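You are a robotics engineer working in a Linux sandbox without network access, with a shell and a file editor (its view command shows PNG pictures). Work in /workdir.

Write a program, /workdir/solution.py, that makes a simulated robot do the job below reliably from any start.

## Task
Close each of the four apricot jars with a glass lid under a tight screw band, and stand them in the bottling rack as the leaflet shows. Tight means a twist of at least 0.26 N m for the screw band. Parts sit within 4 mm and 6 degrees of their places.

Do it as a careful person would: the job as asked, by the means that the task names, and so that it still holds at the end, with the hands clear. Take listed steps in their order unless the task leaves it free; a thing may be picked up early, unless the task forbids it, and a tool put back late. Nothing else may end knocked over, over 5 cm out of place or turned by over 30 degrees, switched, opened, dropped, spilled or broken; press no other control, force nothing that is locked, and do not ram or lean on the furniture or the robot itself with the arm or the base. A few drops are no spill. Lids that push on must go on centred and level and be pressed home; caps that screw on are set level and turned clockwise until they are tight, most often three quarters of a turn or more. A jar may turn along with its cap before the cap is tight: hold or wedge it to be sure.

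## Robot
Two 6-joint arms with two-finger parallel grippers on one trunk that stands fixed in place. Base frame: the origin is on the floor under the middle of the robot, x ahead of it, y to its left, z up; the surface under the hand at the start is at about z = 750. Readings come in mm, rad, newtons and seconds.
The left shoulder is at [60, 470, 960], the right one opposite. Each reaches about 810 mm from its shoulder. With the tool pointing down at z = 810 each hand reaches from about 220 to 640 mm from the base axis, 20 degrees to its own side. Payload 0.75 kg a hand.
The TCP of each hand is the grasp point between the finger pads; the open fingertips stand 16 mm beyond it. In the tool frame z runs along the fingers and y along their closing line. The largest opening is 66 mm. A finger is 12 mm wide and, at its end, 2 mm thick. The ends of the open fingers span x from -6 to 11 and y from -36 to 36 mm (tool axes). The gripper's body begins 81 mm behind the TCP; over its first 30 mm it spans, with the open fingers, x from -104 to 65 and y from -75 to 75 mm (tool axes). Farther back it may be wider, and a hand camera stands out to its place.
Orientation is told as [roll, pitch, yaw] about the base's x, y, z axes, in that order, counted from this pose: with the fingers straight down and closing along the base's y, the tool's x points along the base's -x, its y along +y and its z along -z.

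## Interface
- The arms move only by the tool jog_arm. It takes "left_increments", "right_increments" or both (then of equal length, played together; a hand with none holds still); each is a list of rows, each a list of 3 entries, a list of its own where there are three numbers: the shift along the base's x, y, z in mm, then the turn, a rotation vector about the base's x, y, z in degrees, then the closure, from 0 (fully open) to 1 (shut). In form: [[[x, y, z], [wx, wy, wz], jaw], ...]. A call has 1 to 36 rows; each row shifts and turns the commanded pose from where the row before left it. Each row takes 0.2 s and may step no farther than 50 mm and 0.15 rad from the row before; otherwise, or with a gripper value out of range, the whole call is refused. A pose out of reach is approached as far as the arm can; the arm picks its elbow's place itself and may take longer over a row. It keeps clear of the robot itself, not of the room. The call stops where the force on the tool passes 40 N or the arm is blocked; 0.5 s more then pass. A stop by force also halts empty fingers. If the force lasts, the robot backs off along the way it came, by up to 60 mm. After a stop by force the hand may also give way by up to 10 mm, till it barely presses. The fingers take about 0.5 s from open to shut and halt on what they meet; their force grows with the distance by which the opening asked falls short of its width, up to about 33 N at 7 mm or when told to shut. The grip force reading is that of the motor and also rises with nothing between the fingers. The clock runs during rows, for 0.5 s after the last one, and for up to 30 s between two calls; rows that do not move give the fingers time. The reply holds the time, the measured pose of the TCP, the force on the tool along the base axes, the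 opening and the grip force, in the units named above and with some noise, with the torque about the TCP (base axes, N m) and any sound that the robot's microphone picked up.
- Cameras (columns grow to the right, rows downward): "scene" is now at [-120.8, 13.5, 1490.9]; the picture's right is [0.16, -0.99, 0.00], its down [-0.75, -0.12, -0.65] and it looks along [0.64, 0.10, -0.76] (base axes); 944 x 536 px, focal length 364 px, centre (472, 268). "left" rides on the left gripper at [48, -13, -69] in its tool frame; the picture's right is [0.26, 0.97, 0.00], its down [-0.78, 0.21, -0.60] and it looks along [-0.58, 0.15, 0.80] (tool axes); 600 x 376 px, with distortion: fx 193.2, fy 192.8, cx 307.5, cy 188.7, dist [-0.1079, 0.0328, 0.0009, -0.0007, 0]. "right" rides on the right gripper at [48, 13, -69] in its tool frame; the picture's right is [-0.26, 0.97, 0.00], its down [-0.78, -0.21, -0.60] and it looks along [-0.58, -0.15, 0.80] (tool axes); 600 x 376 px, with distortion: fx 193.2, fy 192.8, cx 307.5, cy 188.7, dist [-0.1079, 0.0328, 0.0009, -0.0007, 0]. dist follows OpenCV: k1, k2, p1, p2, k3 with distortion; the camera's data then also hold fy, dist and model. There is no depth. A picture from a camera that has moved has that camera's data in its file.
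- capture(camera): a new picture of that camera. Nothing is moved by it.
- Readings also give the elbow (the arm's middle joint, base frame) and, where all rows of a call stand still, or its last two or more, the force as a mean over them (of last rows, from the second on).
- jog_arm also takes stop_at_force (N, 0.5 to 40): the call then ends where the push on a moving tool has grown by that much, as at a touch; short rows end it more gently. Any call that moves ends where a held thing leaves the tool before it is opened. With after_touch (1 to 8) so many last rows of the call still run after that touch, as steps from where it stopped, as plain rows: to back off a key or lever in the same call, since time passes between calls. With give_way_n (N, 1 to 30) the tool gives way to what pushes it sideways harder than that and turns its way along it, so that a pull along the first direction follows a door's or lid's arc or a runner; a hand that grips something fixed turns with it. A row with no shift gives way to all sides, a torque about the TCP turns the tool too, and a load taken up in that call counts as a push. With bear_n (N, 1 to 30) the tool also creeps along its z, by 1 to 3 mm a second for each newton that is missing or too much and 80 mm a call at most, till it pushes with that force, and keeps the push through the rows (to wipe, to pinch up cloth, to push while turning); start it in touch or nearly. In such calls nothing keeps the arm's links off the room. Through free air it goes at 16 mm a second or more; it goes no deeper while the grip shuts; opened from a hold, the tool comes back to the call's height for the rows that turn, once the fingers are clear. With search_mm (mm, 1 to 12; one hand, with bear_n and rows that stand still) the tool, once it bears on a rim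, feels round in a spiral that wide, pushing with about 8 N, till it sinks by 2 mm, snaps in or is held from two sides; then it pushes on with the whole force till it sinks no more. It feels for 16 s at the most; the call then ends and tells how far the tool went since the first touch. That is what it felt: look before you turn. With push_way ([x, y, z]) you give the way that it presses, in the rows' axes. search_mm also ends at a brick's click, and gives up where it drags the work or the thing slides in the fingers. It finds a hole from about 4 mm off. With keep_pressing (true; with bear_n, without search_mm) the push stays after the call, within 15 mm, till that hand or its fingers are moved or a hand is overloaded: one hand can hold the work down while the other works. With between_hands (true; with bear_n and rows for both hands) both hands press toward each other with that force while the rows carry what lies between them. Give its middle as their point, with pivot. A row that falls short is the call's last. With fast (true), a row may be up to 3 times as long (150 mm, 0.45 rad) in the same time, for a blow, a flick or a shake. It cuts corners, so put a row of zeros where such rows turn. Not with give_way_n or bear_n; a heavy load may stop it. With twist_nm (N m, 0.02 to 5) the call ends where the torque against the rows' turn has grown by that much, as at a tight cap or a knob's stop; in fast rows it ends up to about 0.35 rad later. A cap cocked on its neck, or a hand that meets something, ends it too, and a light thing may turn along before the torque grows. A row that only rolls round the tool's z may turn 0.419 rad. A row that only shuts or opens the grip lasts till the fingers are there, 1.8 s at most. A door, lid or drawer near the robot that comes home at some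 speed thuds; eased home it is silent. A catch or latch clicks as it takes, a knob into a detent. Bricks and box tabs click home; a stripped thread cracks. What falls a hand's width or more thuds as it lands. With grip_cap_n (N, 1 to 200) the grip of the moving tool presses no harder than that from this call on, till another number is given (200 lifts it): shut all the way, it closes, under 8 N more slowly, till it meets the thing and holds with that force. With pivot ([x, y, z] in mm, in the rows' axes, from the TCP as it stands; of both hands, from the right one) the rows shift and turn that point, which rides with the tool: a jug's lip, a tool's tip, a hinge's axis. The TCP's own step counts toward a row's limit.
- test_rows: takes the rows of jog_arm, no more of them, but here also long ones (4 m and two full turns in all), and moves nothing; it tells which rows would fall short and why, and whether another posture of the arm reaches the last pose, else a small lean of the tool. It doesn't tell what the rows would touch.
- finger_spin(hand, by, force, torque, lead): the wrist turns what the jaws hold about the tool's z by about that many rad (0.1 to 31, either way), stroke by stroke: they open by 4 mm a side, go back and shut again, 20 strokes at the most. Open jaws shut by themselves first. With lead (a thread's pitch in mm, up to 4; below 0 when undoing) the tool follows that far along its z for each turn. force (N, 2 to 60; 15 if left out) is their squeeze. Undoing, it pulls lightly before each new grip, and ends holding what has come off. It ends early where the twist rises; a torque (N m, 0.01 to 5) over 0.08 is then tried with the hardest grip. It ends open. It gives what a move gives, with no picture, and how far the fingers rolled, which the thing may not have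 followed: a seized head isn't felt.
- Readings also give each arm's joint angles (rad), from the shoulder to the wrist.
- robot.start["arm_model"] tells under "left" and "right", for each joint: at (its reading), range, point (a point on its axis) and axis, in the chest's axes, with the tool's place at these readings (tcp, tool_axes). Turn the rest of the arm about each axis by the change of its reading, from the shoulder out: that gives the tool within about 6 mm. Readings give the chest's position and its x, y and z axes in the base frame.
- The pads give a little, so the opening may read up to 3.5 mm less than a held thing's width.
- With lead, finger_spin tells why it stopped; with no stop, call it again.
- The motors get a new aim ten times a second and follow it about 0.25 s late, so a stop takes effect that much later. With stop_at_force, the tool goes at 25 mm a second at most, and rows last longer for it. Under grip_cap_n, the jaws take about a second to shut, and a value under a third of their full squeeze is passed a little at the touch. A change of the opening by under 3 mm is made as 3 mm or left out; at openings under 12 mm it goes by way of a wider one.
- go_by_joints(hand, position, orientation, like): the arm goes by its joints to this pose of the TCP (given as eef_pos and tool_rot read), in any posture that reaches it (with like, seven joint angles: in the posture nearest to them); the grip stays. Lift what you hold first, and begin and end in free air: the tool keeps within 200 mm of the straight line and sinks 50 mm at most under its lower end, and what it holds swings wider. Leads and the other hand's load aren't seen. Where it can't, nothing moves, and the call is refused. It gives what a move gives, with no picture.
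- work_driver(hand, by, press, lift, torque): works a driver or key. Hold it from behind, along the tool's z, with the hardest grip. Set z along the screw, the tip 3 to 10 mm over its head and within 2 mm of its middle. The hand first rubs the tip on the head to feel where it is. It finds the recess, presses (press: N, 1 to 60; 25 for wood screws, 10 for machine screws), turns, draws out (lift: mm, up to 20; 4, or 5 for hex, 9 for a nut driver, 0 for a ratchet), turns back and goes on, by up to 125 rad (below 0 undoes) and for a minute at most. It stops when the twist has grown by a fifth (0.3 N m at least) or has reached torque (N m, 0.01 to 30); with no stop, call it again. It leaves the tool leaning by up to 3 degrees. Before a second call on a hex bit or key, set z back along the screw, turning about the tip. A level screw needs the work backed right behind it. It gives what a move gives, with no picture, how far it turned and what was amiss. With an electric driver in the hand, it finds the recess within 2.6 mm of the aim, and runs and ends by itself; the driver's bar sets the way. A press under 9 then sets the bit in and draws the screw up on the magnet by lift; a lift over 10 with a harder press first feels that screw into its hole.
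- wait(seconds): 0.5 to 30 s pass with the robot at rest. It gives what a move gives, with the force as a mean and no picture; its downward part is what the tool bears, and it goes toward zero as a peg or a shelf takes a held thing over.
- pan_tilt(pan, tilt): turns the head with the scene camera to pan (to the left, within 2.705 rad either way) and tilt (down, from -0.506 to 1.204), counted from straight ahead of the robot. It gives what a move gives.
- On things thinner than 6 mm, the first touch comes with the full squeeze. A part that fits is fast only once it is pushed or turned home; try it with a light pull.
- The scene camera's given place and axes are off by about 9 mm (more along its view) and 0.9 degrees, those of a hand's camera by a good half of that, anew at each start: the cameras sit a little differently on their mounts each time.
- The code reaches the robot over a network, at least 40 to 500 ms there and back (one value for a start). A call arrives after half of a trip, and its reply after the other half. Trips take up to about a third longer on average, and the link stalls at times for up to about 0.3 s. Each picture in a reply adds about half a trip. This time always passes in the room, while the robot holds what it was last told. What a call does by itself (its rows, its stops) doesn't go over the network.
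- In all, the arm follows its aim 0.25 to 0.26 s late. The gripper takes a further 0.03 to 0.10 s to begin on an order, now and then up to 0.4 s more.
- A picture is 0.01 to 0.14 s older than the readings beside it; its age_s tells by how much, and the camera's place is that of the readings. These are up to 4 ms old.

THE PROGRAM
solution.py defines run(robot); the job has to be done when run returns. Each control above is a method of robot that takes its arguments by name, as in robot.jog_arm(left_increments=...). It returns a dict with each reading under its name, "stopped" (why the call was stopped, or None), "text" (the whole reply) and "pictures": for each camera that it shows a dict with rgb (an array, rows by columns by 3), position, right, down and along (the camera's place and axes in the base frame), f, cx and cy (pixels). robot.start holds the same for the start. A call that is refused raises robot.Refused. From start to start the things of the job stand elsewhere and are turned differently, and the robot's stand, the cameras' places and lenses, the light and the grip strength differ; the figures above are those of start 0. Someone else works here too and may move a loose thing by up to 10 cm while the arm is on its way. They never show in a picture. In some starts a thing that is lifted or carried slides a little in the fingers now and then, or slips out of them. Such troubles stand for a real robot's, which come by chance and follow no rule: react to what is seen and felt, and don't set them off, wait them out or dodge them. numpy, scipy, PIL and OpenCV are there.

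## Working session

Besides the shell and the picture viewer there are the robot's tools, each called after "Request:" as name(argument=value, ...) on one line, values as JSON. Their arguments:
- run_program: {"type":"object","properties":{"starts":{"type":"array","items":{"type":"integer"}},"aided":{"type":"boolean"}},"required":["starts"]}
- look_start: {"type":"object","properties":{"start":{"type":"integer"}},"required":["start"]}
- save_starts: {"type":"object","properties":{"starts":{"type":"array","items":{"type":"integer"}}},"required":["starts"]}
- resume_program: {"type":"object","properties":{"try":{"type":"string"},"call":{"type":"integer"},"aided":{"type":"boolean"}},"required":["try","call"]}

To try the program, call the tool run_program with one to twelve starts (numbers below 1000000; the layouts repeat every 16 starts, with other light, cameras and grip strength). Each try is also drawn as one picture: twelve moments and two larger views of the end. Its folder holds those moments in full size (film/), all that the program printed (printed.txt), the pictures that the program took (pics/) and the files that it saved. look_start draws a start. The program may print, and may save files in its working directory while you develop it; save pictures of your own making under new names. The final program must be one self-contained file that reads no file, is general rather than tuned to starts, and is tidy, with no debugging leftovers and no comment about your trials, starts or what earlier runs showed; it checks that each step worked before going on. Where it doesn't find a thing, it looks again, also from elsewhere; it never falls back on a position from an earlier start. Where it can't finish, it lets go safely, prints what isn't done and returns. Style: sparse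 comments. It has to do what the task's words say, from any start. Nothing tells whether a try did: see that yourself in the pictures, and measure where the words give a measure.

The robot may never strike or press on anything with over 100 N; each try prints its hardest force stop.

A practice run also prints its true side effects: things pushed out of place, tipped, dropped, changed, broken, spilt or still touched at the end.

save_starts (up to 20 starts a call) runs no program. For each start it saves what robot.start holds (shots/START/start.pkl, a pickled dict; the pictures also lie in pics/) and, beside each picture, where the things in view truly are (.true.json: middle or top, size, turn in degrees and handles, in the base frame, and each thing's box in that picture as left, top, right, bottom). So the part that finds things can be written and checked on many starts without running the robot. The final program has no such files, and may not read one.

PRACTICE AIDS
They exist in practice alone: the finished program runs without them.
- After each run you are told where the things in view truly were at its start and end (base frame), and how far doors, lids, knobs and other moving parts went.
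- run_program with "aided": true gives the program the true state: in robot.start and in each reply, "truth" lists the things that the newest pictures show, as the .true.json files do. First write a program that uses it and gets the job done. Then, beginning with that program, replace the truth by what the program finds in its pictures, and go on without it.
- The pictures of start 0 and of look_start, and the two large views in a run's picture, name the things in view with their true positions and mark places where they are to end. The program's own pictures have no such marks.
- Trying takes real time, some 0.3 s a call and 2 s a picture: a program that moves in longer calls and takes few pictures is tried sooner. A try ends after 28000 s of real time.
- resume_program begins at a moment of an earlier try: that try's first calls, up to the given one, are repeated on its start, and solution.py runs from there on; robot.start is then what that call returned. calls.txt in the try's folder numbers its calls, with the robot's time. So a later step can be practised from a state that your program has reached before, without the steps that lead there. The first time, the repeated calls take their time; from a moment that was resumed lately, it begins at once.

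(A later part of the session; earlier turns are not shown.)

```bash
cd /workdir; cat src/parts.py; cat src/dev.py
```

```text
TABLE, BOARD = 750.0, 762.0
NEAR = 300
CONTENTS = [(25.8, -34), (25.8, 18), (20.7, 32.6)]
KNOB = [(15.2, 3.5), (15.9, 8.5)]
FLANGE = [(23.8, -4), (24.2, 1.2)]
SKIRT = [(28.3, -8.3), (28.7, 8.5)]


def jar_shape(eye):
    """The fruit's sides, and as much of the syrup's surface as shows through the jar's mouth."""
    body, lit = contour(CONTENTS, eye), circle(*CONTENTS[-1])
    if eye[2] - 42 > 0.5 * np.hypot(*eye[:2]):
        lit[lit[:, 2] @ eye > 0.12 * np.hypot(*eye[:2]), 0, 2] = 42
    return [("orange", body[body[:, 0, 2] < 24]), ("syrup", lit)]


def lid_shape(eye):
    return [("green", contour(KNOB, eye)), ("any", contour(FLANGE, eye))]


def band_shape(eye):
    brink = circle(28.2, 9)
    brink = brink[(brink[:, 2] @ eye > 28 + 0.2 * np.linalg.norm(eye)) & (25 < eye[2] < NEAR)]
    return [("gold", contour(SKIRT, eye)), ("any", brink)] + [("any", circle(17.9, 9))] * int(eye[2] > 25)


class Kind:
    """A sort of part: its size, its looks, and its grips: heights of pads and fingertips along its axis, and a cost."""

    def __init__(self, name, radius, half, tone, profile, outline, hold, cover=None, cover_at=0):
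        self.name, self.radius, self.half, self.tone, self.profile = name, radius, half, tone, profile
        self.outline, self.cover, self.cover_at = outline, cover, cover_at
        self.top = 56 if cover else half
        self.opening, self.widths, *self.grips = hold
        self.mass = 0.25 if tone == "orange" else 0.0

    def shape(self, eye):
        if not self.cover:
            return self.outline(eye)
        body, lift = contour(self.profile, eye), np.outer([1, 0, 0], UP * self.cover_at)
        cover = [(tone, line + lift) for tone, line in self.cover.outline(eye - lift[0])]
        from_above = 0.75 * np.linalg.norm(eye) < eye[2] < NEAR
        return cover if from_above else cover[:2] + [("orange", body[body[:, 0, 2] < 17])]


BY_BODY_OR_NECK = 66, (46, 61), (11, -1, 0), (35.5, 29, 1.2)
LID = Kind("glass lid", 24.5, 10, "green", KNOB, lid_shape, (46, (28, 35.5), (7.5, 2.7, 0)))
BAND = Kind("screw band", 28.5, 9, "gold", SKIRT, band_shape, (66, (51, 59), (3, -4, 0)))
OPEN = Kind("open jar", 29, 42, "orange", CONTENTS, jar_shape, BY_BODY_OR_NECK)
LIDDED = Kind("jar with a lid", 29, 42, "orange", CONTENTS[:2], None, BY_BODY_OR_NECK, LID, 46)
BANDED = Kind("jar with a loose band", 29, 42, "orange", CONTENTS[:2], None, BY_BODY_OR_NECK[:3], BAND, 46)
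CLOSED = Kind("closed jar", 29, 42, "orange", CONTENTS[:2], None, (66, (51, 61), (42, 31, 0), (11, -1, 1.2)), BAND, 40)


def axes_along(axis):
    swing = cross(UP, axis)
    return turn((unit(swing) if np.abs(swing).max() > 1e-6 else LEVEL[0]) * np.arccos(np.clip(axis[2], -1, 1)))


class Part:
    def __init__(self, kind, p, axis=UP, score=0.0):
        self.kind, self.p, self.axis, self.score = kind, np.asarray(p, float), np.asarray(axis, float), score

    @property
    def R(self):
        return axes_along(self.axis)

    @property
    def tilt(self):
        return np.degrees(np.arccos(np.clip(self.axis[2], -1, 1)))

    def cover(self):
        return Part(self.kind.cover, self.p + self.kind.cover_at * self.axis, self.axis)

    def pivoted(self, height, way, angle):
        """This part, turned about a line through its axis at some height."""
        axis = turn(way * angle) @ self.axis
        return Part(self.kind, self.p + height * (self.axis - axis), axis)

    def bounds(self):
        return [(self.kind.radius, -self.kind.half), (self.kind.radius, self.kind.top)]

    def carried_to(self, p, R):
        """This part, given in a frame, where that frame has this pose."""
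        return Part(self.kind, p + R @ self.p, R @ self.axis)

    def hull(self, view, profile=None, grow=0):
        """The part's silhouette in a picture, as a polygon."""
        rings = np.vstack([circle(r + grow, h + grow * np.sign(h - 5), 20)[:, 0] for r, h in profile or self.kind.profile])
        return cv2.convexHull(np.int32(view.pixels(rings @ self.R.T + self.p).clip(-2000, 2000) * 8))[:, 0]

    def hide(self, view, grow=3):
        profile = [(27, -40), (27, 21), (22, 35)] if self.kind is OPEN else self.bounds()
        cv2.fillConvexPoly(view.clear, self.hull(view, profile, grow), 0, shift=3)

    def likeness(self, view):
        """How well the part's colour fills its silhouette and ends there, from 0 to 1."""
        outer = self.hull(view, grow=10)
        low = np.maximum(outer.min(0) // 8, 0)
        window = tuple(slice(a, max(a, b)) for a, b in zip(low[::-1], outer.max(0)[::-1] // 8 + 1))
        tone, clear = view.tone(self.kind.tone)[window], view.clear[window]
        zones = np.zeros(clear.shape, np.uint8)
        if not zones.size:
            return 0.0
        layers = [(outer, 1), (self.hull(view, grow=2), 0), (self.hull(view, grow=-1.5), 2)]
        if self.kind is BAND:
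            layers.append((self.hull(view, [(17.9, 9)]), 0))
        if self.kind.cover:
            layers.append((self.hull(view, [(28.5, 22), (28.5, 55)]), 0))
        for polygon, zone in layers:
            cv2.fillConvexPoly(zones, polygon - 8 * low, zone, shift=3)
        inside, around = (tone[(zones == zone) & (clear > 0)] for zone in (2, 1))
        return float(inside.sum() / (len(inside) + 0.1 * (zones == 2).sum() + 1) - around.sum() / (len(around) + 1))

    def evidence(self, view):
        """How well colour and edges bear this part out, from 0 to 2."""
        if self.kind.cover and np.linalg.norm(view.p - self.p) < NEAR:
            return 0.8 * self.cover().evidence(view) + 0.4 * max(self.likeness(view), 0.2)
        offset, weight, _, seen = match(view, self.kind.shape, self.p, self.R, 2.2)
        score = self.likeness(view) + (weight * np.exp(-0.5 * offset ** 2)).sum() / (seen.sum() + 8)
        return score * ramp(self.cover().likeness(view), 0.1, 0.4) if self.kind.cover else score

    def fitted(self, view, freedom, blur):
        """A copy that lies on the picture's edges; blur is how many mm it may be off to begin with."""
        scale = view.focal[0] / np.linalg.norm(self.p - view.p)
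        reaches = np.maximum(blur * scale * np.array([1.5, 1, 0.6, 0.3, 0.1, 0]), 2.2)
        p, R = align(view, self.kind.shape, self.p, self.R, (self.p, self.R), freedom, reaches)[:2]
        part = Part(self.kind, p, R[:, 2])
        part.score = part.evidence(view)
        return part


def freedom(across, height, degrees):
    return np.diag(1 / np.array([across, across, height, *[np.radians(degrees) * LEVER] * 2, 0.1]) ** 2)


def point_under(view, pixel, z):
    """Where the ray of a pixel meets a level plane."""
    wanted = xy = (np.asarray(pixel) - view.middle) / view.focal
    for _ in range(12):
        xy = xy + wanted - (view.pixels(view.p + view.R @ np.r_[xy, 1]) - view.middle) / view.focal
    ray = view.R @ np.r_[xy, 1]
    return view.p + ray * (z - view.p[2]) / min(ray[2], -0.01)


def plan_grid(middle, half_x, half_y, step, z):
    x, y = np.meshgrid(np.arange(-half_x, half_x + 1, step), np.arange(-half_y, half_y + 1, step), indexing="ij")
    return np.stack([x + middle[0], y + middle[1], z + 0 * x], -1)


def find_rectangle(view, image, grid, half_x, half_y, yaws):
    """The place and turn of the rectangle in which a picture stands out most from what is around it."""
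    step, best = grid[1, 0, 0] - grid[0, 0, 0], (-np.inf,)
    plan = view.at(image, view.pixels(grid))
    span = step * int(np.hypot(half_x, half_y) / step + 6)
    for yaw in np.radians(yaws):
        local = plan_grid([0, 0], span, span, step, 0) @ turn(UP * yaw)
        depth = np.minimum(half_x - np.abs(local[..., 0]), half_y - np.abs(local[..., 1]))
        kernel = np.sign(depth) * (np.abs(depth) < 20)
        kernel = kernel / np.where(kernel > 0, (kernel > 0).sum(), (kernel < 0).sum())
        merit = cv2.filter2D(plan, -1, kernel, borderType=cv2.BORDER_REPLICATE)
        if merit.max() > best[0]:
            best = merit.max(), grid.reshape(-1, 3)[merit.argmax()], turn(UP * yaw)
    return best


def settle(view, thing, across, degrees, reaches):
    """Slides a fixture on its level till it lies on the picture's edges. Gives the share of them found."""
    stiffness = np.diag(1 / np.array([across, across, 0.01, 0.01, 0.01, np.radians(degrees) * LEVER]) ** 2)
    thing.p, thing.R, hits, seen, _ = align(view, thing.shape, thing.p, thing.R, (thing.p, thing.R), stiffness, reaches)
    return hits / (seen + 20)


def board_colour(view, board):
    spots = view.pixels(plan_grid([0, 0], 135, 350, 12, 0).reshape(-1, 3) @ board.R.T + board.p)
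    colours = view.at(view.raw, spots)[0][view.at(view.clear, spots)[0] > 0]
    return np.median(colours, 0) if len(colours) > 50 else view.white


def find_board(view):
    grid = plan_grid([550, 0], 350, 750, 5, BOARD)
    light, red, yellow = cv2.split(view.raw - np.median(view.at(view.raw, view.pixels(grid[20:-20, 50:-50])), (0, 1)))
    pale = ramp(red + yellow, 0, -0.25) * ramp(light, -0.4, 0)
    _, p, R = find_rectangle(view, pale, grid, 150, 370, np.arange(-30, 31, 2))
    board = Fixture(board_shape, p, R)
    view.balance(board_colour(view, board))
    return board, sight(view, [board], 9, 1, (6, 5, 4, 3, 2.5), 4)


def find_rack(view, board):
    grid = plan_grid(board.p, 200, 420, 4, BOARD + 12)
    _, p, R = find_rectangle(view, view.tone("metal"), grid, 88, 88, np.arange(-45, 45, 5))
    tries = [Fixture(rack_shape, [p[0] + dx, p[1] + dy, BOARD], R) for dx in (-8, 0, 8) for dy in (-6, 6)]
    shares = [settle(view, rack, 10, 5, (4, 3, 3, 2.5)) for rack in tries]
    return tries[np.argmax(shares)], max(shares)


def table_span(view, board):
    """How far the table reaches to the right and left of the board's middle; the floor is orange."""
    local = plan_grid([0, 0], 250, 900, 5, TABLE - BOARD)
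    plan = cv2.GaussianBlur(view.at(view.tone("orange"), view.pixels(local @ board.R.T + board.p)), (0, 0), 3)
    y = local[0, np.median(plan, 0) > 0.22, 1]
    return max(y[y < -400], default=-900), min(y[y > 400], default=900)


def keep_to_table(view, board, span):
    edge = np.linspace(0, 1, 40)[:, None]
    corners = np.array([[-400, span[0] + 5, -12], [400, span[0] + 5, -12], [400, span[1] - 5, -12], [-400, span[1] - 5, -12]])
    rim = np.vstack([a + edge * (b - a) for a, b in zip(corners, np.roll(corners, 1, 0))]) @ board.R.T + board.p
    rim = rim[(rim - view.p) @ view.R[:, 2] > 20]
    view.clear &= cv2.fillPoly(np.zeros_like(view.clear), [np.int32(view.pixels(rim).clip(-3000, 3000))], 1)


def find_cloth(view, grid):
    """Points on the surface of the big khaki heap, which is hidden from further search."""
    disc = cv2.getStructuringElement(cv2.MORPH_ELLIPSE, (23, 23))
    khaki = np.uint8(cv2.GaussianBlur(view.tone("khaki"), (0, 0), 1.5) > 0.4) & view.clear
    heap = cv2.morphologyEx(cv2.morphologyEx(khaki, cv2.MORPH_CLOSE, disc[8:15, 8:15]), cv2.MORPH_OPEN, disc)
    view.clear &= 1 - heap
    plan = view.at(heap, view.pixels(grid + UP * 10))
    depth = cv2.distanceTransform(plan, cv2.DIST_L2, 3) * (grid[1, 0, 0] - grid[0, 0, 0])
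    points = grid * [1, 1, 0] + UP * (TABLE + np.minimum(20 + 1.2 * depth, 115))[..., None]
    return points[::5, ::5][plan[::5, ::5] > 0]


def over_board(board, p):
    """How far inside the board's edge a point lies, and the way out."""
    local = (p - board.p) @ board.R
    depths = [150, 370] - np.abs(local[:2])
    nearest = depths.argmin()
    return depths[nearest], board.R[:, nearest] * np.sign(local[nearest])


def resting_poses(view, kind, pixel, board):
    """The ways in which a part that shows at this pixel may rest."""
    depth, out = over_board(board, point_under(view, pixel, BOARD + kind.half))
    ways = [(UP, z + kind.half) for z, possible in ((BOARD, depth > -10), (TABLE, depth < max(-5, 14 - kind.radius))) if possible]
    if kind in (LID, BAND) and -kind.radius - 8 < depth < 10:
        ways += [(turn(cross(UP, out) * a) @ UP, TABLE + 3 + kind.half + 14 * a) for a in (0.33, 0.6)]
    if kind in (OPEN, CLOSED):
        ways += [(turn(UP * a)[0], (BOARD if depth > 0 else TABLE) + kind.radius) for a in np.arange(12) * np.pi / 6]
    middle = np.mean(kind.profile, 0)[1] * (kind is not OPEN)
    return [Part(kind, point_under(view, pixel, z + middle * axis[2]) - middle * axis, axis) for axis, z in ways]


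def best_fit(view, poses, blur):
    """The best of several guesses at a part's pose. Standing level is the likeliest."""
    def fit(part):
        level = part.tilt < 0.5
        found = part.fitted(view, freedom(15, 0.05, 0.05) if level else freedom(15, 3, 8), blur)
        found.axis = UP if level else found.axis
        found.score -= 0 if level else 0.2
        return found

    poses = sorted(poses, key=lambda part: -part.likeness(view) - (part.tilt < 0.5))
    return max(map(fit, poses[:7]), key=lambda part: part.score)


def find_parts(view, kind, board, grid, most, least_score):
    """Finds parts of one kind over a stretch of the table, and hides them from further search."""
    step, found = grid[1, 0, 0] - grid[0, 0, 0], []
    pixels = view.pixels(grid + UP * kind.half)
    untried = np.ones(grid.shape[:2], np.float32)
    for _ in range(most + 4):
        plan = view.at(view.tone(kind.tone), pixels) * view.at(view.clear, pixels)
        width = kind.profile[0][0] / step
        merit = (cv2.GaussianBlur(plan, (0, 0), 0.8 * width) - 0.8 * cv2.GaussianBlur(plan, (0, 0), 2 * width)) * untried
        spot = np.unravel_index(merit.argmax(), merit.shape)
        if merit[spot] < 0.06 or len(found) >= most:
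            break
        cv2.circle(untried, spot[::-1], int(25 / step), 0, -1)
        part = best_fit(view, resting_poses(view, kind, pixels[spot], board), 8)
        if part.score > least_score:
            found.append(part)
            part.hide(view, 1)
    return found


import pickle, traceback
np.set_printoptions(suppress=True, precision=1, linewidth=220)
LOG = open('log.txt', 'w'); FITS = []; DEV = dict(truth=[], all=[], clock=0, n=0, job=None, B=None)
def say(*a): print('%4d' % DEV['clock'], '#%d' % DEV['n'], *a, file=LOG, flush=True)
class Spy:
    def __init__(s, robot): s.r = robot; s.start = robot.start; s.Refused = robot.Refused
    def __getattr__(s, name):
        def call(**k):
            try: o = getattr(s.r, name)(**k)
            except s.Refused as e: say('   refused', name, str(e)[:150]); raise
            DEV['n'] += 1; DEV['clock'] = o.get('clock', DEV['clock'])
            if o.get('truth'): DEV['truth'] = o['truth']
            x = [l[:160] for l in o.get('text', '').split('\n') if l and not l.startswith(('clock', 'left_', 'right_', 'chest', 'head', 'left joints', 'right joints'))]
            if name != 'capture' and (o.get('stopped') or any('sound' in l or 'hear' in l for l in x)): say('   reply', name, str(o.get('stopped'))[:90], [l for l in x if 'sound' in l or 'hear' in l])
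            return o
        return call
def truth_near(kind, p):
    job = DEV['job']; word = {'glass lid': 'lid', 'screw band': 'band'}.get(kind.name, 'jar')
    l = [t for t in DEV['truth'] if t['name'].endswith(word)]
    if not l or DEV['B'] is None or not job.room: return ''
    b = job.room.board; P = [b.p + b.R @ (np.array(t['centre']) - DEV['B']) for t in l]; i = np.argmin([np.linalg.norm(x - p) for x in P])
    return '%s err %s T%d y%d' % (word, p - P[i], l[i]['tilt'], l[i]['yaw'])
def pdesc(p): return '%s %s T%.0f s%.2f %s' % (p.kind.name, p.p, p.tilt, p.score, truth_near(p.kind, p.p))
def wrap(cls, name, before=None, after=None):
    f = getattr(cls, name)
    def g(*a, **k):
        m = before(*a, **k) if before else None
        try: r = f(*a, **k)
        except Trouble as e:
            if not hasattr(e, 'told'): e.told = 1; say('!! TROUBLE in', name, e)
            raise
        if after: after(r, m, *a, **k)
        return r
    setattr(cls, name, g)
def keep(tag, arm, part):
    v = DEV['view']; FITS.append(dict(tag=tag, n=DEV['n'], side=arm.side, pic=DEV['pic'], p=v.p, R=v.R, white=v.white, clear=np.packbits(v.clear), kind=part.kind.name, pp=part.p, axis=part.axis, truth=DEV['truth'], tool=(arm.p, arm.R), width=arm.width, board=(DEV['job'].room.board.p, DEV['job'].room.board.R)))
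def on_view(r, m, arm, picture): DEV['view'] = r; DEV['pic'] = picture; DEV['clear0'] = r.clear.copy()
wrap(Arm, 'view_of', after=on_view)
wrap(Job, 'inspect', after=lambda r, m, j, arm, part: (say('  inspect', arm.side[0], pdesc(part), 'change %.1f' % r), keep('inspect', arm, part)))
wrap(Job, 'measure_hold', after=lambda r, m, j, arm, view: (say('  hold', arm.side[0], 'w%.1f' % arm.width, arm.held.p, np.degrees(arm.held.axis[:2]), pdesc(r)), keep('hold', arm, r)))
wrap(Job, 'find_cover', after=lambda r, m, j, arm: (say('  cover', arm.side[0], 'off', r.p - j.jar.p, pdesc(r), '|', truth_near(OPEN, j.jar.p)), keep('cover', arm, r)))
wrap(Job, 'survey', after=lambda r, m, j: say('survey', ' '.join('%s(%d,%d%s)%.1f' % (p.kind.name.split()[-1][0] if not p.kind.cover else 'J', *p.p[:2], ',T%d' % p.tilt if p.tilt > 1 else '', p.score) for p in j.room.parts)))
wrap(Job, 'pick', before=lambda j, part, *a: say('pick', pdesc(part)))
wrap(Job, 'lower', after=lambda r, m, j, arm, place, *a: say('  lowered', arm.side[0], a[0][-1], 'miss', r, 'lag', arm.lag, 'lean %.0f' % np.degrees(np.arccos(-arm.R[2, 2]))))
wrap(Arm, 'grip', after=lambda r, m, arm, o: o == 0 and say('  grip', arm.side[0], r, arm.p))
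wrap(Arm, 'roll', before=lambda arm, d, **k: arm.q[5], after=lambda r, m, arm, d, **k: d < 0 and say('  roll %.0f: %.1f lag %.1f' % (d, np.degrees(arm.q[5] - m), np.degrees(arm.aim[5] - arm.q[5])), arm.p, 'Tz', arm.reply[arm.side + '_wrist_torque'][2], 'Fz', arm.reply[arm.side + '_wrist_force'][2], truth_near(BAND, DEV['job'].jar.p + 40 * UP), truth_near(OPEN, DEV['job'].jar.p)))
wrap(Job, 'prepare', after=lambda r, m, j: say('prepared', [a.trim for a in j.arms], j.room.board.p - DEV['B'] if DEV['B'] is not None else j.room.board.p))
for _n in ('fetch_jar', 'put_on', 'tighten', 'rack_jar', 'travel', 'step', 'choose', 'put_down', 'approach', 'hold_jar', 'screw', 'carry', 'lift'): wrap(Job, _n)
def checkpoint(j):
    r = j.room; f = lambda p: p and (p.kind.name, p.p.tolist(), p.axis.tolist())
    print(repr(dict(n=DEV['n'], trim=[a.trim.tolist() for a in j.arms], aim=[a.aim.tolist() for a in j.arms], white=[a.white.tolist() for a in j.arms], mount=[[m.tolist() for m in a.mount] for a in j.arms], eye=[e.tolist() for e in j.eye], span=[float(x) for x in r.span],
        fx=[(x.p.tolist(), x.R.tolist()) for x in (r.board, r.rack)], jar=f(j.jar), racked=sorted(j.racked), B=None if DEV['B'] is None else DEV['B'].tolist())), file=open('states.txt', 'a'))
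wrap(Job, 'step', before=checkpoint)
def restore(j):
    S = STATE; K = {k.name: k for k in (OPEN, LIDDED, BANDED, CLOSED)}; f = lambda x: x and Part(K[x[0]], x[1], x[2]); A = np.array
    for i, a in enumerate(j.arms): a.trim, a.white, a.mount = A(S['trim'][i]), A(S['white'][i]), tuple(map(A, S['mount'][i])); a.read(a.reply); a.aim = np.array(S['aim'][i]) if 'aim' in S else a.q + a.lead(a.q, 0); a.jaw = 1 - a.width / 66 if a.width < 63 else 0.0
    j.eye = tuple(map(A, S['eye'])); j.room = Room(*[Fixture(s, x[0], A(x[1])) for s, x in zip((board_shape, rack_shape), S['fx'])]); j.room.span = S['span']
    j.jar = f(S['jar']); j.racked = set(S['racked']); DEV['B'] = S['B'] and A(S['B'])
    j.room.parts = [*j.in_rack(), *filter(None, [j.jar])]
_run = run
def run(robot):
    b = [t for t in robot.start.get('truth', []) if 'board' in t['name']]
    if b: DEV['B'] = np.array(b[0]['centre']) + [0, 0, 6.]
    wrap(Job, '__init__', after=lambda r, m, j, *a: DEV.update(job=j))
    spy = Spy(robot)
    if 'STATE' in globals():
        Job.prepare = restore; DEV['n'] = STATE['n']
        spy.start = dict(robot.start, pictures={s: spy.capture(camera=s)['pictures'][s] for s in ('left', 'right')})
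    try: _run(spy)
    except Exception as e: say(repr(e), [(f.name, f.lineno) for f in traceback.extract_tb(e.__traceback__) if f.name != 'g']); print('FAILED', repr(e))
    finally: pickle.dump(FITS, open('fits.pkl', 'wb')); pickle.dump(MOVES, open('moves.pkl', 'wb')); say('end')
wrap(Arm, 'line', after=lambda r, m, arm, p, *a: r is None and say('  NO LINE', arm.side, arm.p, p, np.degrees(arm.q)))
VERBOSE = False
def _mv(r, m, arm, p, R=None, *a, **k):
    if VERBOSE: say('    move', arm.side[0], 'from', m, 'to', np.asarray(p), 'miss', arm.p - p, 'ang %.1f' % (0 if R is None else np.degrees(np.linalg.norm(turn_of(arm.R @ R.T)))), 'q', np.degrees(arm.q), 'F', arm.reply[arm.side + '_wrist_force'], r)
wrap(Arm, 'move', before=lambda arm, *a, **k: arm.p, after=_mv)
wrap(Arm, 'swing', after=lambda r, m, arm, goal, *a: VERBOSE and say('    swing', arm.side[0], arm.p, 'miss', arm.p - arm.pose(goal)[0], 'q', np.degrees(arm.q), r))
wrap(Job, 'hands_off', before=lambda j: say('hands off'))
MOVES = []
def _rd(r, m, arm, reply):
    if hasattr(arm, 'aim'): MOVES.append(dict(side=arm.side, t=reply['clock'], n=DEV['n'], aim=arm.aim.copy(), q=arm.q.copy(), raw=np.array(reply[arm.side + '_joint angles'])[JOINTS], load=arm.held.kind.mass if arm.held else 0, w=arm.width, stopped=bool(reply.get('stopped')), F=reply[arm.side + '_wrist_force'], T=reply[arm.side + '_wrist_torque'], tag=DEV.get('tag')))
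wrap(Arm, 'read', after=_rd)
wrap(Arm, 'close_in', after=lambda r, m, arm, target, R, way, stages, tip=(0, 0, 0): not arm.held and stages[-1] == 0 and say('  closed in', arm.side[0], 'miss', arm.p - target, 'lag', arm.lag, 'lean %.0f' % np.degrees(np.arccos(-arm.R[2, 2]))))
```

```bash
cd /workdir; cat src/plan.py
```

```text
FINGER_BALLS = [(13.5, 1, 3.5, 2.5), (8, 2, 3.5, 3.5), (0, 4, 3.5, 5), (-11, 7, 4, 7), (-26, 11, 5, 11), (-45, 17, 6, 17),
                (-68, 14, 6, 20)]
BODY_BALLS = [(x, y, -96, 22) for x in (-18, 18) for y in (-58, -28, 0, 28, 58)] + [
    (50, -10, -82, 21), (50, 10, -82, 21), (52, 0, -105, 20), (-80, 0, -113, 32), (0, 0, -140, 44), (0, 0, -195, 44)]
WRIST, REACH = 199.7, 596


def hand_balls(opening, held=None):
    """Balls (x, y, z, radius) in the tool's frame that enclose a hand and what it holds."""
    balls = BODY_BALLS + [(a * x, b * (opening / 2 + y), z, r) for z, y, x, r in FINGER_BALLS for a in (-1, 1) for b in (-1, 1)]
    if held:
        (radius, low), (_, high) = held.bounds()
        rings = np.vstack([circle(radius, h, 10)[:, 0] for h in np.linspace(low, high, 3)])
        balls = balls + [(*point, 1) for point in rings @ held.R.T + held.p]
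    return np.array(balls, float)


def box_gap(points, middle, R, half):
    beyond = np.abs((points - middle) @ R) - half
    return np.linalg.norm(np.maximum(beyond, 0), axis=-1) + np.minimum(beyond.max(-1), 0)


class Room:
    """What the hands have to keep clear of."""

    def __init__(self, board, rack):
        self.board, self.rack = board, rack
        self.parts, self.cloth, self.span = [], np.zeros((0, 3)), (-900, 900)
        self.whim = 0.0

    def ground_gap(self, points):
        board = box_gap(points, self.board.p - 6 * UP, self.board.R, [150, 370, 6])
        own_stand = box_gap(points, np.array([0, 0, 633]), LEVEL, [195, 600, 203])
        return np.minimum(np.minimum(board, own_stand), points[..., 2] - TABLE)

    def thing_gap(self, points, radii, spare):
        gap = np.minimum(box_gap(points, self.rack.p, self.rack.R, [84, 84, 33]),
                         box_gap(points, self.rack.p, self.rack.R, [40, 96, 45]))
        behind_board = (points - self.board.p) @ self.board.R @ [0.9, 0, -0.42] - 170
        gap = np.minimum(gap, np.maximum(-behind_board, TABLE + 60 - points[..., 2]))
        low, high = points.reshape(-1, 3).min(0) - 110, points.reshape(-1, 3).max(0) + 110
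        for part in self.parts:
            if part not in spare and (low < part.p).all() and (part.p < high).all():
                offset = points - part.p
                along = offset @ part.axis
                across = np.sqrt(np.maximum((offset ** 2).sum(-1) - along ** 2, 0)) - part.kind.radius
                along = np.maximum(along - part.kind.top, -along - part.kind.half)
                gap = np.minimum(gap, np.hypot(np.maximum(across, 0), np.maximum(along, 0)) + np.minimum(np.maximum(across, along), 0))
        if not len(self.cloth):
            return gap - radii
        soft = cKDTree(self.cloth).query(points, distance_upper_bound=90)[0] - 8 - radii
        return np.minimum(gap - radii, np.maximum(soft, 4 + 0.1 * soft))

    def gaps(self, p, R, balls, spare=()):
        """For poses of a hand: its distances from the ground and from things."""
        points = p[:, None] + balls[:, :3] @ R.transpose(0, 2, 1)
        return (self.ground_gap(points) - balls[:, 3]).min(1), self.thing_gap(points, balls[:, 3], spare).min(1)

    def clearance(self, arm, p, R):
        return np.min(self.gaps(p[None], R[None], hand_balls(arm.width, arm.held)))

    def cup(self, i):
        return self.rack.p + self.rack.R @ [*CUPS[i], 46]

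    def level_at(self, p):
        return BOARD if over_board(self.board, p)[0] > 0 else TABLE


class Pose:
    """A planned pose of a tool, and the way by which it is approached and left."""

    def __init__(self, arm, p, R, way, depth, cost):
        self.arm, self.p, self.R, self.way, self.depth, self.cost = arm, p, R, way, depth, cost


def ways_out(R):
    """Directions between straight up and straight back in which the fingers slide off what they straddle."""
    way = UP - R[:, :, 2]
    return unit(way - R[:, :, 1] * (way * R[:, :, 1]).sum(1, keepdims=True))


def best_pose(room, arm, p, R, way, cost, opening, spare, depth=8):
    """The best of many tool poses that is clear and within reach, or None. The fingers straddle a part by depth."""
    away, back = p - arm.chain.shoulder, depth + 42
    ahead, radial = unit((R[:, :, 2] - R[:, :, 0]) * [1, 1, 0]), unit(away * [1, 1, 0])
    stretch = np.maximum(*(np.linalg.norm(away + s * way - WRIST * R[:, :, 2], axis=1) for s in (0, back)))
    cost = (cost + 0.3 * (1 - (ahead * radial).sum(1)) + 1.5 * np.abs(cross(radial, R[:, :, 2])[:, 2])
            + ramp(stretch, 570, REACH) * 0.4 + room.whim * CHANCE.random(len(p)))
    kept = np.flatnonzero((stretch < REACH) & (R[:, 2, 2] < 0.05) & (cost < 9))
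    if not len(kept):
        return None
    p, R, way, cost, balls = p[kept], R[kept], way[kept], cost[kept], hand_balls(opening)
    ground, things = np.min([room.gaps(p + s * way, R, balls, spare) for s in (0, back / 2, back)], 0)
    cost = cost + 2.5 * ramp(things, 22, 2) ** 2 + 2 * ramp(things, 4, 2)
    best = None
    for i in np.argsort(cost):
        if best and best.cost <= cost[i]:
            break
        q = arm.posture(p[i], R[i]) if ground[i] > 1 and things[i] > 2 else None
        if q is not None:
            out, found = arm.solve(p[i] + back * way[i], R[i], q)
            travel = np.minimum(q - arm.chain.low, arm.chain.high - q).min()
            if found and np.abs(out - q).max() < 0.7 and travel > 0.04:
                best = cheapest([best, Pose(arm, p[i], R[i], way[i], depth, cost[i] + 3 * ramp(travel, 0.1, 0.04))])
    return best


def grip_poses(part, pads, tips, spin, pitch):
    """Tool poses that take a part, the fingers closing square to its axis and leaning from it by pitch."""
    R = part.R @ Rotation.from_euler("ZY", np.c_[spin, -pitch]).as_matrix() @ TOOL_DOWN
    beyond = np.clip(16 - (pads - tips - 6 * np.abs(np.sin(pitch))) / np.cos(pitch), 2, 14)
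    return part.p + pads * part.axis - beyond[:, None] * R[:, :, 2], R


def in_frame(part, p, R):
    return part.carried_to(-p @ R, R.T)


def plan_placing(room, arm, held, place, spare):
    """The best tool pose at which a part, given in the tool's frame, stands upright at a place, or None."""
    R = Rotation.from_euler("Z", np.arange(0, 360, 6)[:, None], degrees=True).as_matrix() @ held.R.T
    return best_pose(room, arm, place - R @ held.p, R, np.tile(UP, (len(R), 1)), 0, held.kind.opening, spare)


def plan_grasp(room, arms, part, place, spare):
    """The best grasp after which a part can be stood upright at a place, or None."""
    kind, best = part.kind, None
    pitches = np.radians(np.arange(-88, 89, 8) if part.tilt > 55 else np.arange(-40, 73, 8))
    spin, which = (a.ravel() for a in np.meshgrid(np.radians(np.arange(0, 360, 10)), np.arange(len(pitches))))
    under = [other for other in spare if np.linalg.norm((other.p - part.p)[:2]) < 30]
    for (pads, tips, penalty), arm in itertools.product(kind.grips, arms):
        if np.linalg.norm(part.p - arm.chain.shoulder) > REACH + WRIST + 20 or best and best.cost < penalty:
            continue
        costs = penalty + 0.4 * pitches ** 2 + 0.2 * np.abs(pitches)
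        for i, (p, R) in enumerate(zip(*grip_poses(part, pads, tips, 0 * pitches, pitches))):
            placing = plan_placing(room, arm, in_frame(part, p, R), place, [part, *spare])
            costs[i] += placing.cost if placing else np.inf
        p, R = grip_poses(part, pads, tips, spin, pitches[which])
        lean = np.arccos(np.clip(-R[:, 2, 2], -1, 1))
        cost = costs[which] + lean ** 2 + 0.4 * lean
        depth = kind.radius + 14 if part.tilt > 55 else kind.top - tips
        best = cheapest([best, best_pose(room, arm, p, R, ways_out(R), cost, kind.opening, [part, *under], depth)])
    return best


def cheapest(plans):
    return min(filter(None, plans), key=lambda plan: plan.cost, default=None)


def plan_screwing(room, arms, jar, spare):
    """A pose in which one hand holds a jar from the side while the other turns its band from above, or None."""
    R = Rotation.from_euler("ZY", [(yaw, -77) for yaw in range(0, 360, 6)], degrees=True).as_matrix() @ TOOL_DOWN
    return cheapest(best_pose(room, holder, jar + 11 * UP - 3 * R[:, :, 2], R, -R[:, :, 2], 0, 66, spare)
                    for holder, turner in (arms, arms[::-1])
                    if np.linalg.norm(jar + (52 + WRIST) * UP - turner.chain.shoulder) < REACH - 25)


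def free_places(room, kind, near, spare):
    """Level places with room around them for a part, the best first, each with a cost."""
    places = []
    for p in plan_grid([360, 0], 80, 400, 20, 0).reshape(-1, 3):
        p[2] = room.level_at(p) + kind.half
        free = room.thing_gap(np.array([p - (kind.half - 12) * UP]), 0, spare)[0]
        if abs(over_board(room.board, p)[0]) > 40 and free > 45:
            places.append((np.hypot(p[0] - near[0], (p[1] - near[1]) / 2) / 80 + 2 * ramp(free, 90, 45), p))
    return sorted(places, key=lambda place: place[0])


def choose_station(room, arms, jar):
    """A place for a jar where both hands can work on it."""
    best = np.inf, None
    for cost, p in free_places(room, OPEN, [320, 0], [jar]):
        hold = plan_screwing(room, arms, p, [jar]) if cost < best[0] and abs(p[1]) < 170 else None
        if hold and cost + hold.cost < best[0]:
            best = cost + hold.cost, p
    return best[1]


def choose_rest(room, arm, held):
    """A place out of the way where a hand can set down what it holds."""
    places = free_places(room, held.kind, [340, 200 * arm.sign], [])[:25]
    return next((p for _, p in places if plan_placing(room, arm, held, p, [])), None)


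def most_urgent(room, arms, kind, place, spare):
    """The part of a kind to fetch next: one that is easy now and would be hard behind a full rack."""
    later = Room(room.board, room.rack)
    later.cloth, later.parts = room.cloth, [Part(CLOSED, room.cup(i)) for i in range(4)]
    choices = []
    for part in room.parts:
        now = part.kind is kind and plan_grasp(room, arms, part, place, spare)
        if now:
            then = plan_grasp(later, arms, part, place, spare)
            choices.append((1.1 * now.cost - (then.cost if then else 9) + 2 * ramp(part.score, 1.0, 0.6), part))
    return min(choices, key=lambda choice: choice[0], default=(0, None))[1]


def plan_travel(room, arm, p, R):
    """A clear way to a pose: how far to rise, joint waypoints across, and how far to come down. None if there is none."""
    balls, goal = hand_balls(arm.width, arm.held), arm.posture(p, R)
    if goal is None:
        return None
    other_balls = np.array(BODY_BALLS, float)
    in_the_way = arm.partner.p + other_balls[:, :3] @ arm.partner.R.T

    def shortfall(route):
        path = np.vstack([np.linspace(a, b, int(np.abs(b - a).max() / 0.04) + 3) for a, b in zip(route, route[1:])])
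        places, axes = map(np.array, zip(*map(arm.pose, path)))
        points = places[:, None] + balls[:, :3] @ axes.transpose(0, 2, 1)
        apart = np.linalg.norm(points[:, :, None] - in_the_way, axis=-1) - balls[:, 3:] - other_balls[:, 3]
        gaps = np.minimum(np.minimum(*room.gaps(places, axes, balls)), apart.min((1, 2)))
        wanted = np.minimum(*(gaps[end] + 0.25 * np.linalg.norm(places - places[end], axis=1) for end in (0, -1)))
        return (np.minimum(wanted, 30) - gaps).max() + np.maximum(12 - gaps[[0, -1]], 0).sum() / 2

    def above(q, p, R):
        raised = [(lift, *arm.solve(p + lift * UP, R, q)) for lift in (35, 70, 110, 160)]
        return [(0, q)] + [(lift, q) for lift, q, found in raised if found]

    best = np.inf, None
    choices = [(rise + fall + 500 * arch, rise, fall, [first, *[(first + last) / 2 - [0, arch, 0, 0, 0, 0]] * (arch > 0), last])
               for rise, first in above(arm.q, arm.p, arm.R) for fall, last in above(goal, p, R) for arch in (0, 0.15, 0.35)]
    for effort, rise, fall, route in sorted(choices, key=lambda choice: choice[0]):
        if effort >= best[0]:
            break
        short = shortfall(route)
        if short < 16 and effort + 40 * max(short - 2, 0) < best[0]:
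            best = effort + 40 * max(short - 2, 0), (rise, route[1:], fall)
    return best[1]
```

```bash
cd /workdir; cat src/vision.py src/calib.py
```

```text
LEVER = 200.0


def twisted(p, R, twist):
    """A pose shifted by twist[:3] and turned in place by twist[3:] / LEVER."""
    return p + twist[:3], turn(twist[3:] / LEVER) @ R


def twist_between(p0, R0, p1, R1):
    return np.r_[p1 - p0, LEVER * turn_of(R1 @ R0.T)]


def ramp(x, low, high):
    return np.clip((x - low) / (high - low), 0, 1)


TONES = {
    "board": lambda light, red, yellow: ramp(red + yellow, 0.33, -0.02),
    "bright": lambda light, red, yellow: ramp(light - 1.5 * (red + yellow), -0.7, 0.1),
    "metal": lambda light, red, yellow: ramp(0.4 * red + yellow, 0.01, -0.11),
    "rim": lambda light, red, yellow: 3 * light,
    "orange": lambda light, red, yellow: ramp(red + 0.3 * yellow, 0.2, 0.48) * ramp(red - 0.4 * yellow, -0.08, 0),
    "syrup": lambda light, red, yellow: 0.7 * (light + red + yellow),
    "gold": lambda light, red, yellow: ramp(yellow - 1.6 * red, -0.05, 0.15) * ramp(yellow, 0.15, 0.5),
    "green": lambda light, red, yellow: ramp(red, -0.02, -0.18) * ramp(yellow, 0.22, 0.1),
    "khaki": lambda light, red, yellow: ramp(yellow - 1.6 * red, 0.05, 0.15) * ramp(yellow, 0.5, 0.35),
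    "any": lambda light, red, yellow: np.dstack([1.5 * light, 4 * red, 2.5 * yellow]),
}


class View:
    """A picture with its camera. Colours are log ratios, counted from the colour of the board."""

    def __init__(self, picture):
        self.rgb = np.asarray(picture["rgb"])
        self.p = np.array(picture["position"], float)
        self.R = Rotation.from_matrix(np.array([picture["right"], picture["down"], picture["along"]]).T).as_matrix()
        self.focal = np.array([picture["f"], picture.get("fy", picture["f"])])
        self.middle = np.array([picture["cx"], picture["cy"]])
        self.lens = picture.get("dist", [0] * 5)
        r, g, b = cv2.split(np.log(cv2.GaussianBlur(self.rgb.astype(np.float32), (0, 0), 0.7) + 4))
        self.raw = np.dstack([g, r - g, g - b])
        self.clear = np.ones(g.shape, np.uint8)
        self.balance(np.array([5, 0.04, 0.12]))

    def balance(self, white):
        self.white, self.tones = white, {}

    def tone(self, name):
        if name not in self.tones:
            self.tones[name] = TONES[name](*cv2.split(self.raw - np.float32(self.white))).astype(np.float32)
        return self.tones[name]

    def pixels(self, points):
        local = (points - self.p) @ self.R
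        xy = local[..., :2] / np.maximum(local[..., 2:], 1e-3)
        xy = xy * np.minimum(1, 4 / (np.linalg.norm(xy, axis=-1, keepdims=True) + 1e-9))
        x, y, rr = xy[..., 0], xy[..., 1], (xy ** 2).sum(-1)
        k1, k2, p1, p2, k3 = self.lens
        gain = 1 + rr * (k1 + rr * (k2 + rr * k3))
        return self.middle + self.focal * np.stack([x * gain + 2 * p1 * x * y + p2 * (rr + 2 * x * x),
                                                    y * gain + 2 * p2 * x * y + p1 * (rr + 2 * y * y)], -1)

    def at(self, image, pixels):
        grid = np.clip(pixels, -9, 9999).astype(np.float32)
        return cv2.remap(image, grid if grid.ndim == 3 else grid[None], None, cv2.INTER_LINEAR)

    def edges(self, outline, tone, reach):
        """For outline points (point, tangent, outward): pixels to the edge, its strength, and pixels per mm."""
        points, along, outward = outline.transpose(1, 0, 2)
        spot = self.pixels(points)
        slope = np.stack([self.pixels(points + 0.1 * e) - spot for e in np.eye(3)], -1) * 10
        tangent = unit(np.einsum("nij,nj->ni", slope, along))
        normal = tangent[:, ::-1] * [1, -1]
        gain = np.einsum("ni,nij->nj", normal, slope)
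        side = np.where((gain * outward).sum(1) < 0, -1, 1)[:, None]
        normal, gain = normal * side, gain * side
        steps = np.arange(-int(2 * reach) - 4, int(2 * reach) + 5) / 2
        line = spot[:, None] + steps[:, None] * normal[:, None]
        profile = sum(self.at(self.tone(tone), line + s * tangent[:, None]) for s in (-1.5, 0, 1.5)) / 3
        inner, centre, outer = profile[:, :-6], profile[:, 3:-3], profile[:, 6:]
        if tone == "any":
            strength = np.linalg.norm(inner - outer, axis=2)
        elif tone == "rim":
            strength = 2 * centre - inner - outer - 0.5 * np.abs(inner - outer)
        else:
            strength = inner - outer
        steps, rows = steps[3:-3], np.arange(len(spot))
        usable = self.at(self.clear, line)
        usable = (usable[:, :-6] & usable[:, 6:]) > 0
        merit = np.minimum(strength, 0.4 + 0.2 * strength) * np.exp(-0.5 * (steps / reach) ** 2) * usable
        best = merit[:, 1:-1].argmax(1) + 1
        for _ in range(2):
            best = np.clip(best + np.sign(strength[rows, best + 1] - strength[rows, best - 1]).astype(int)
                           * (np.maximum(strength[rows, best + 1], strength[rows, best - 1]) > strength[rows, best]),
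                           1, len(steps) - 2)
        before, peak, after = (strength[rows, best + k] for k in (-1, 0, 1))
        offset = steps[best] + 0.25 * np.clip((after - before) / (2 * peak - before - after + 1e-6), -1, 1)
        seen = usable[:, len(steps) // 2]
        found = ramp(peak, 0.08, 0.3) * seen * usable[rows, best] * (peak >= np.maximum(before, after))
        return offset, found, gain, seen


def circle(radius, height, count=32, middle=(0, 0)):
    angle = (np.arange(count) + 0.5) * 2 * np.pi / count
    out = np.stack([np.cos(angle), np.sin(angle), 0 * angle], 1)
    return np.stack([radius * out + [*middle, height], cross(UP, out), out], 1)


def stroke(a, b, outward, count):
    a, b = np.asarray(a, float), np.asarray(b, float)
    points = a + (np.arange(count)[:, None] + 0.5) / count * (b - a)
    return np.stack(np.broadcast_arrays(points, unit(b - a), np.asarray(outward, float)), 1)


def slab(half_x, half_y, top, eye, spacing):
    """The top edges of a flat box: those whose side face shows from eye, and the others."""
    parts = [np.zeros((0, 3, 3))], [np.zeros((0, 3, 3))]
    for out, half, length in (([1, 0, 0], half_x, half_y), ([-1, 0, 0], half_x, half_y),
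                              ([0, 1, 0], half_y, half_x), ([0, -1, 0], half_y, half_x)):
        out = np.array(out, float)
        middle, along = half * out + UP * top, cross(UP, out) * length
        parts[int(eye @ out < half)].append(stroke(middle - along, middle + along, out, int(2 * length / spacing)))
    return np.vstack(parts[0]), np.vstack(parts[1])


def contour(profile, eye, count=36):
    """The outline of a convex round body with this (radius, height) profile, as seen from eye."""
    profile = np.array([(0, profile[0][1]), *profile, (0, profile[-1][1])], float)
    normals = unit(np.diff(profile, axis=0)[:, ::-1] * [1, -1])
    out = circle(1, 0, count)[:, 2]
    facing = [nr * (out @ eye - r) + nh * (eye[2] - h) > 0 for (r, h), (nr, nh) in zip(profile, normals)]
    parts = []
    for i in range(1, len(normals)):
        (r, h), (nr, nh) = profile[i], normals[i]
        ring = circle(r, h, count)
        ring[:, 2] = ring[:, 0] - UP * profile[:, 1].mean()
        parts.append(ring[facing[i - 1] != facing[i]])
        grazing = (r - nh * (eye[2] - h) / nr) / (np.hypot(*eye[:2]) + 1e-9) if nr > 0.01 else 2
        for side in (-1, 1) if abs(grazing) < 1 else ():
            angle = np.arctan2(eye[1], eye[0]) + side * np.arccos(grazing)
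            way, (r1, h1) = np.array([np.cos(angle), np.sin(angle), 0]), profile[i + 1]
            parts.append(stroke(r * way + h * UP, r1 * way + h1 * UP, nr * way + nh * UP, int((h1 - h) / 6) + 1))
    return np.vstack(parts)


def board_shape(eye):
    return list(zip(("bright", "board"), slab(150, 370, 0, eye, 8)))


def rack_shape(eye):
    return [("metal", np.vstack(slab(88, 88, 3.8, eye, 8))),
            ("rim", np.vstack([circle(33.7, 31.5, 28, cup) for cup in CUPS]))]


CUPS = [(x, y) for x in (45, -45) for y in (-45, 45)]


def match(view, shape, p, R, reach):
    """Edges near a body's outline: their offsets, weights, pixels per twist of the body, and which are in view."""
    found = []
    for tone, outline in shape((view.p - p) @ R):
        if len(outline):
            outline = outline @ R.T
            lever = outline[:, 0].copy()
            outline[:, 0] += p
            offset, weight, gain, seen = view.edges(outline, tone, reach)
            found.append((offset, weight, np.hstack([gain, cross(lever, gain) / LEVER]), seen))
    return [np.concatenate(part) for part in zip(*found)]


def align(view, shape, p, R, expected, stiffness, reaches):
    """Moves a body till its outline lies on the picture's edges; stiffness ties it to the expected pose."""
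    for reach in reaches:
        offset, weight, gain, seen = match(view, shape, p, R, reach)
        pull, step = twist_between(p, R, *expected), np.zeros(6)
        for scale in (reach / 2, reach / 3, reach / 4):
            w = weight / (1 + ((offset - gain @ step) / scale) ** 2) / max(1, scale) ** 2
            firmness = (gain.T * w) @ gain + stiffness
            step = np.linalg.solve(firmness, (gain.T * w) @ offset + stiffness @ pull)
        p, R = twisted(p, R, step)
    hits = (weight * np.exp(-0.5 * (offset - gain @ step) ** 2)).sum()
    return p, R, hits, seen.sum(), firmness


LEVEL = np.eye(3)
FLAT = [0, 1, 5]
CHANCE = np.random.default_rng(0)


def carried(lever):
    """Turns a twist about one point into the same twist about a point this far from it."""
    matrix = np.eye(6)
    matrix[:3, 3:] = cross(np.eye(3), lever).T / LEVER
    return matrix


def spring(shift, degrees):
    return np.diag(1 / np.r_[np.ones(3) * shift, np.ones(3) * np.radians(degrees) * LEVER] ** 2)


class Fixture:
    def __init__(self, shape, p, R):
        self.shape, self.p, self.R = shape, np.asarray(p, float), R


def sight(view, fixtures, shift, degrees, reaches, tries=1):
    """Corrects the pose of a view's camera by the outlines of known things. Gives the share of them found."""
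    outlines = []
    for thing in fixtures:
        for tone, outline in thing.shape((view.p - thing.p) @ thing.R):
            outline = outline @ thing.R.T
            outline[:, 0] += thing.p - view.p
            spot = view.pixels(outline[:, 0] + view.p)
            outlines.append((tone, outline[(np.abs(spot - view.middle) < view.middle + 60).all(1)]))
    if sum(len(outline) for _, outline in outlines) < 10:
        return 0
    stiffness, best = spring(shift, degrees), None
    for attempt in range(tries):
        start = twisted(view.p, LEVEL, CHANCE.normal(size=6) / np.sqrt(np.diag(stiffness)) * (attempt > 0))
        p, R, hits, seen, _ = align(view, lambda eye: outlines, *start, (view.p, LEVEL), stiffness, reaches)
        moved = twist_between(view.p, LEVEL, p, R)
        merit = hits - 0.5 * moved @ stiffness @ moved
        if best is None or merit > best[0]:
            best = merit, p, R, hits / (seen + 5)
    _, p, R, share = best
    view.p, view.R = view.p - (p - view.p) @ R, R.T @ view.R
    return share


TRIM_SPREAD = np.array([4, 2, 2, 8, 8, 8, 7, 5, 7, 2, 2, 2.0])


def adjust(arms, views, fixtures):
    """One least-squares step for the arms' trims, the fixtures' places and the views' camera poses."""
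    first = 12 * len(arms) + 3 * len(fixtures)
    size = first + 6 * len(views)
    terms = []

    def term(columns, matrix, wanted, weight, scale, whole=False):
        terms.append((np.concatenate(columns), matrix, wanted, weight, scale, whole))

    for i, arm in enumerate(arms):
        term([12 * i + np.arange(12)], np.diag(1 / TRIM_SPREAD), -arm.trim / TRIM_SPREAD, 1, 99)
    for k, view in enumerate(views):
        own, i = first + 6 * k + np.arange(6), arms.index(view.arm)
        p, R, sway = view.arm.camera(view.q)
        term([own, 12 * i + np.arange(12)], np.hstack([np.eye(6), -sway]) / 0.6,
             twist_between(view.p, view.R, p, R) / 0.6, 1, 5, True)
        for j, thing in enumerate(fixtures):
            offset, weight, gain, _ = match(view, thing.shape, thing.p, thing.R, 2.5)
            term([own, 12 * len(arms) + 3 * j + np.arange(3)],
                 np.hstack([-gain @ carried(thing.p - view.p), gain[:, FLAT]]), offset, weight, 0.8)
    step = np.zeros(size)
    for attempt in range(8):
        firmness, push = 1e-4 * np.eye(size), np.zeros(size)
        for columns, matrix, wanted, weight, scale, whole in terms:
            miss = (wanted - matrix @ step[columns]) ** 2
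            w = weight / (1 + (miss.sum() if whole else miss) / scale ** 2)
            firmness[np.ix_(columns, columns)] += (matrix.T * w) @ matrix
            push[columns] += (matrix.T * w) @ wanted
        step = np.linalg.solve(firmness, push)
    for i, arm in enumerate(arms):
        arm.trim = arm.trim + step[12 * i:12 * i + 12]
    for j, thing in enumerate(fixtures):
        twist = np.zeros(6)
        twist[FLAT] = step[12 * len(arms) + 3 * j:][:3]
        thing.p, thing.R = twisted(thing.p, thing.R, twist)
    for k, view in enumerate(views):
        view.p, view.R = twisted(view.p, view.R, step[first + 6 * k:][:6])


def calibrate(arms, views, fixtures):
    """Finds each arm's joint offsets and camera mount from views of the board and the rack."""
    for shift, degrees, reaches, tries in ((12, 3, (24, 16, 12, 8, 6, 4, 3, 2.5), 10), (4, 1, (10, 8, 6, 4, 3, 2.5), 4),
                                           (1.5, 0.4, (5, 4, 3, 2.5), 1), (1, 0.3, (3, 2.5), 1)):
        shares = []
        for arm in arms:
            arm.white = np.median([board_colour(view, fixtures[0]) for view in views if view.arm is arm], 0)
        for view in views:
            view.arm.locate(view)
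            view.balance(np.r_[board_colour(view, fixtures[0])[0], view.arm.white[1:]])
            shares.append(sight(view, fixtures, shift, degrees, reaches, tries))
        for _ in range(3):
            adjust(arms, views, fixtures)
    return shares
```

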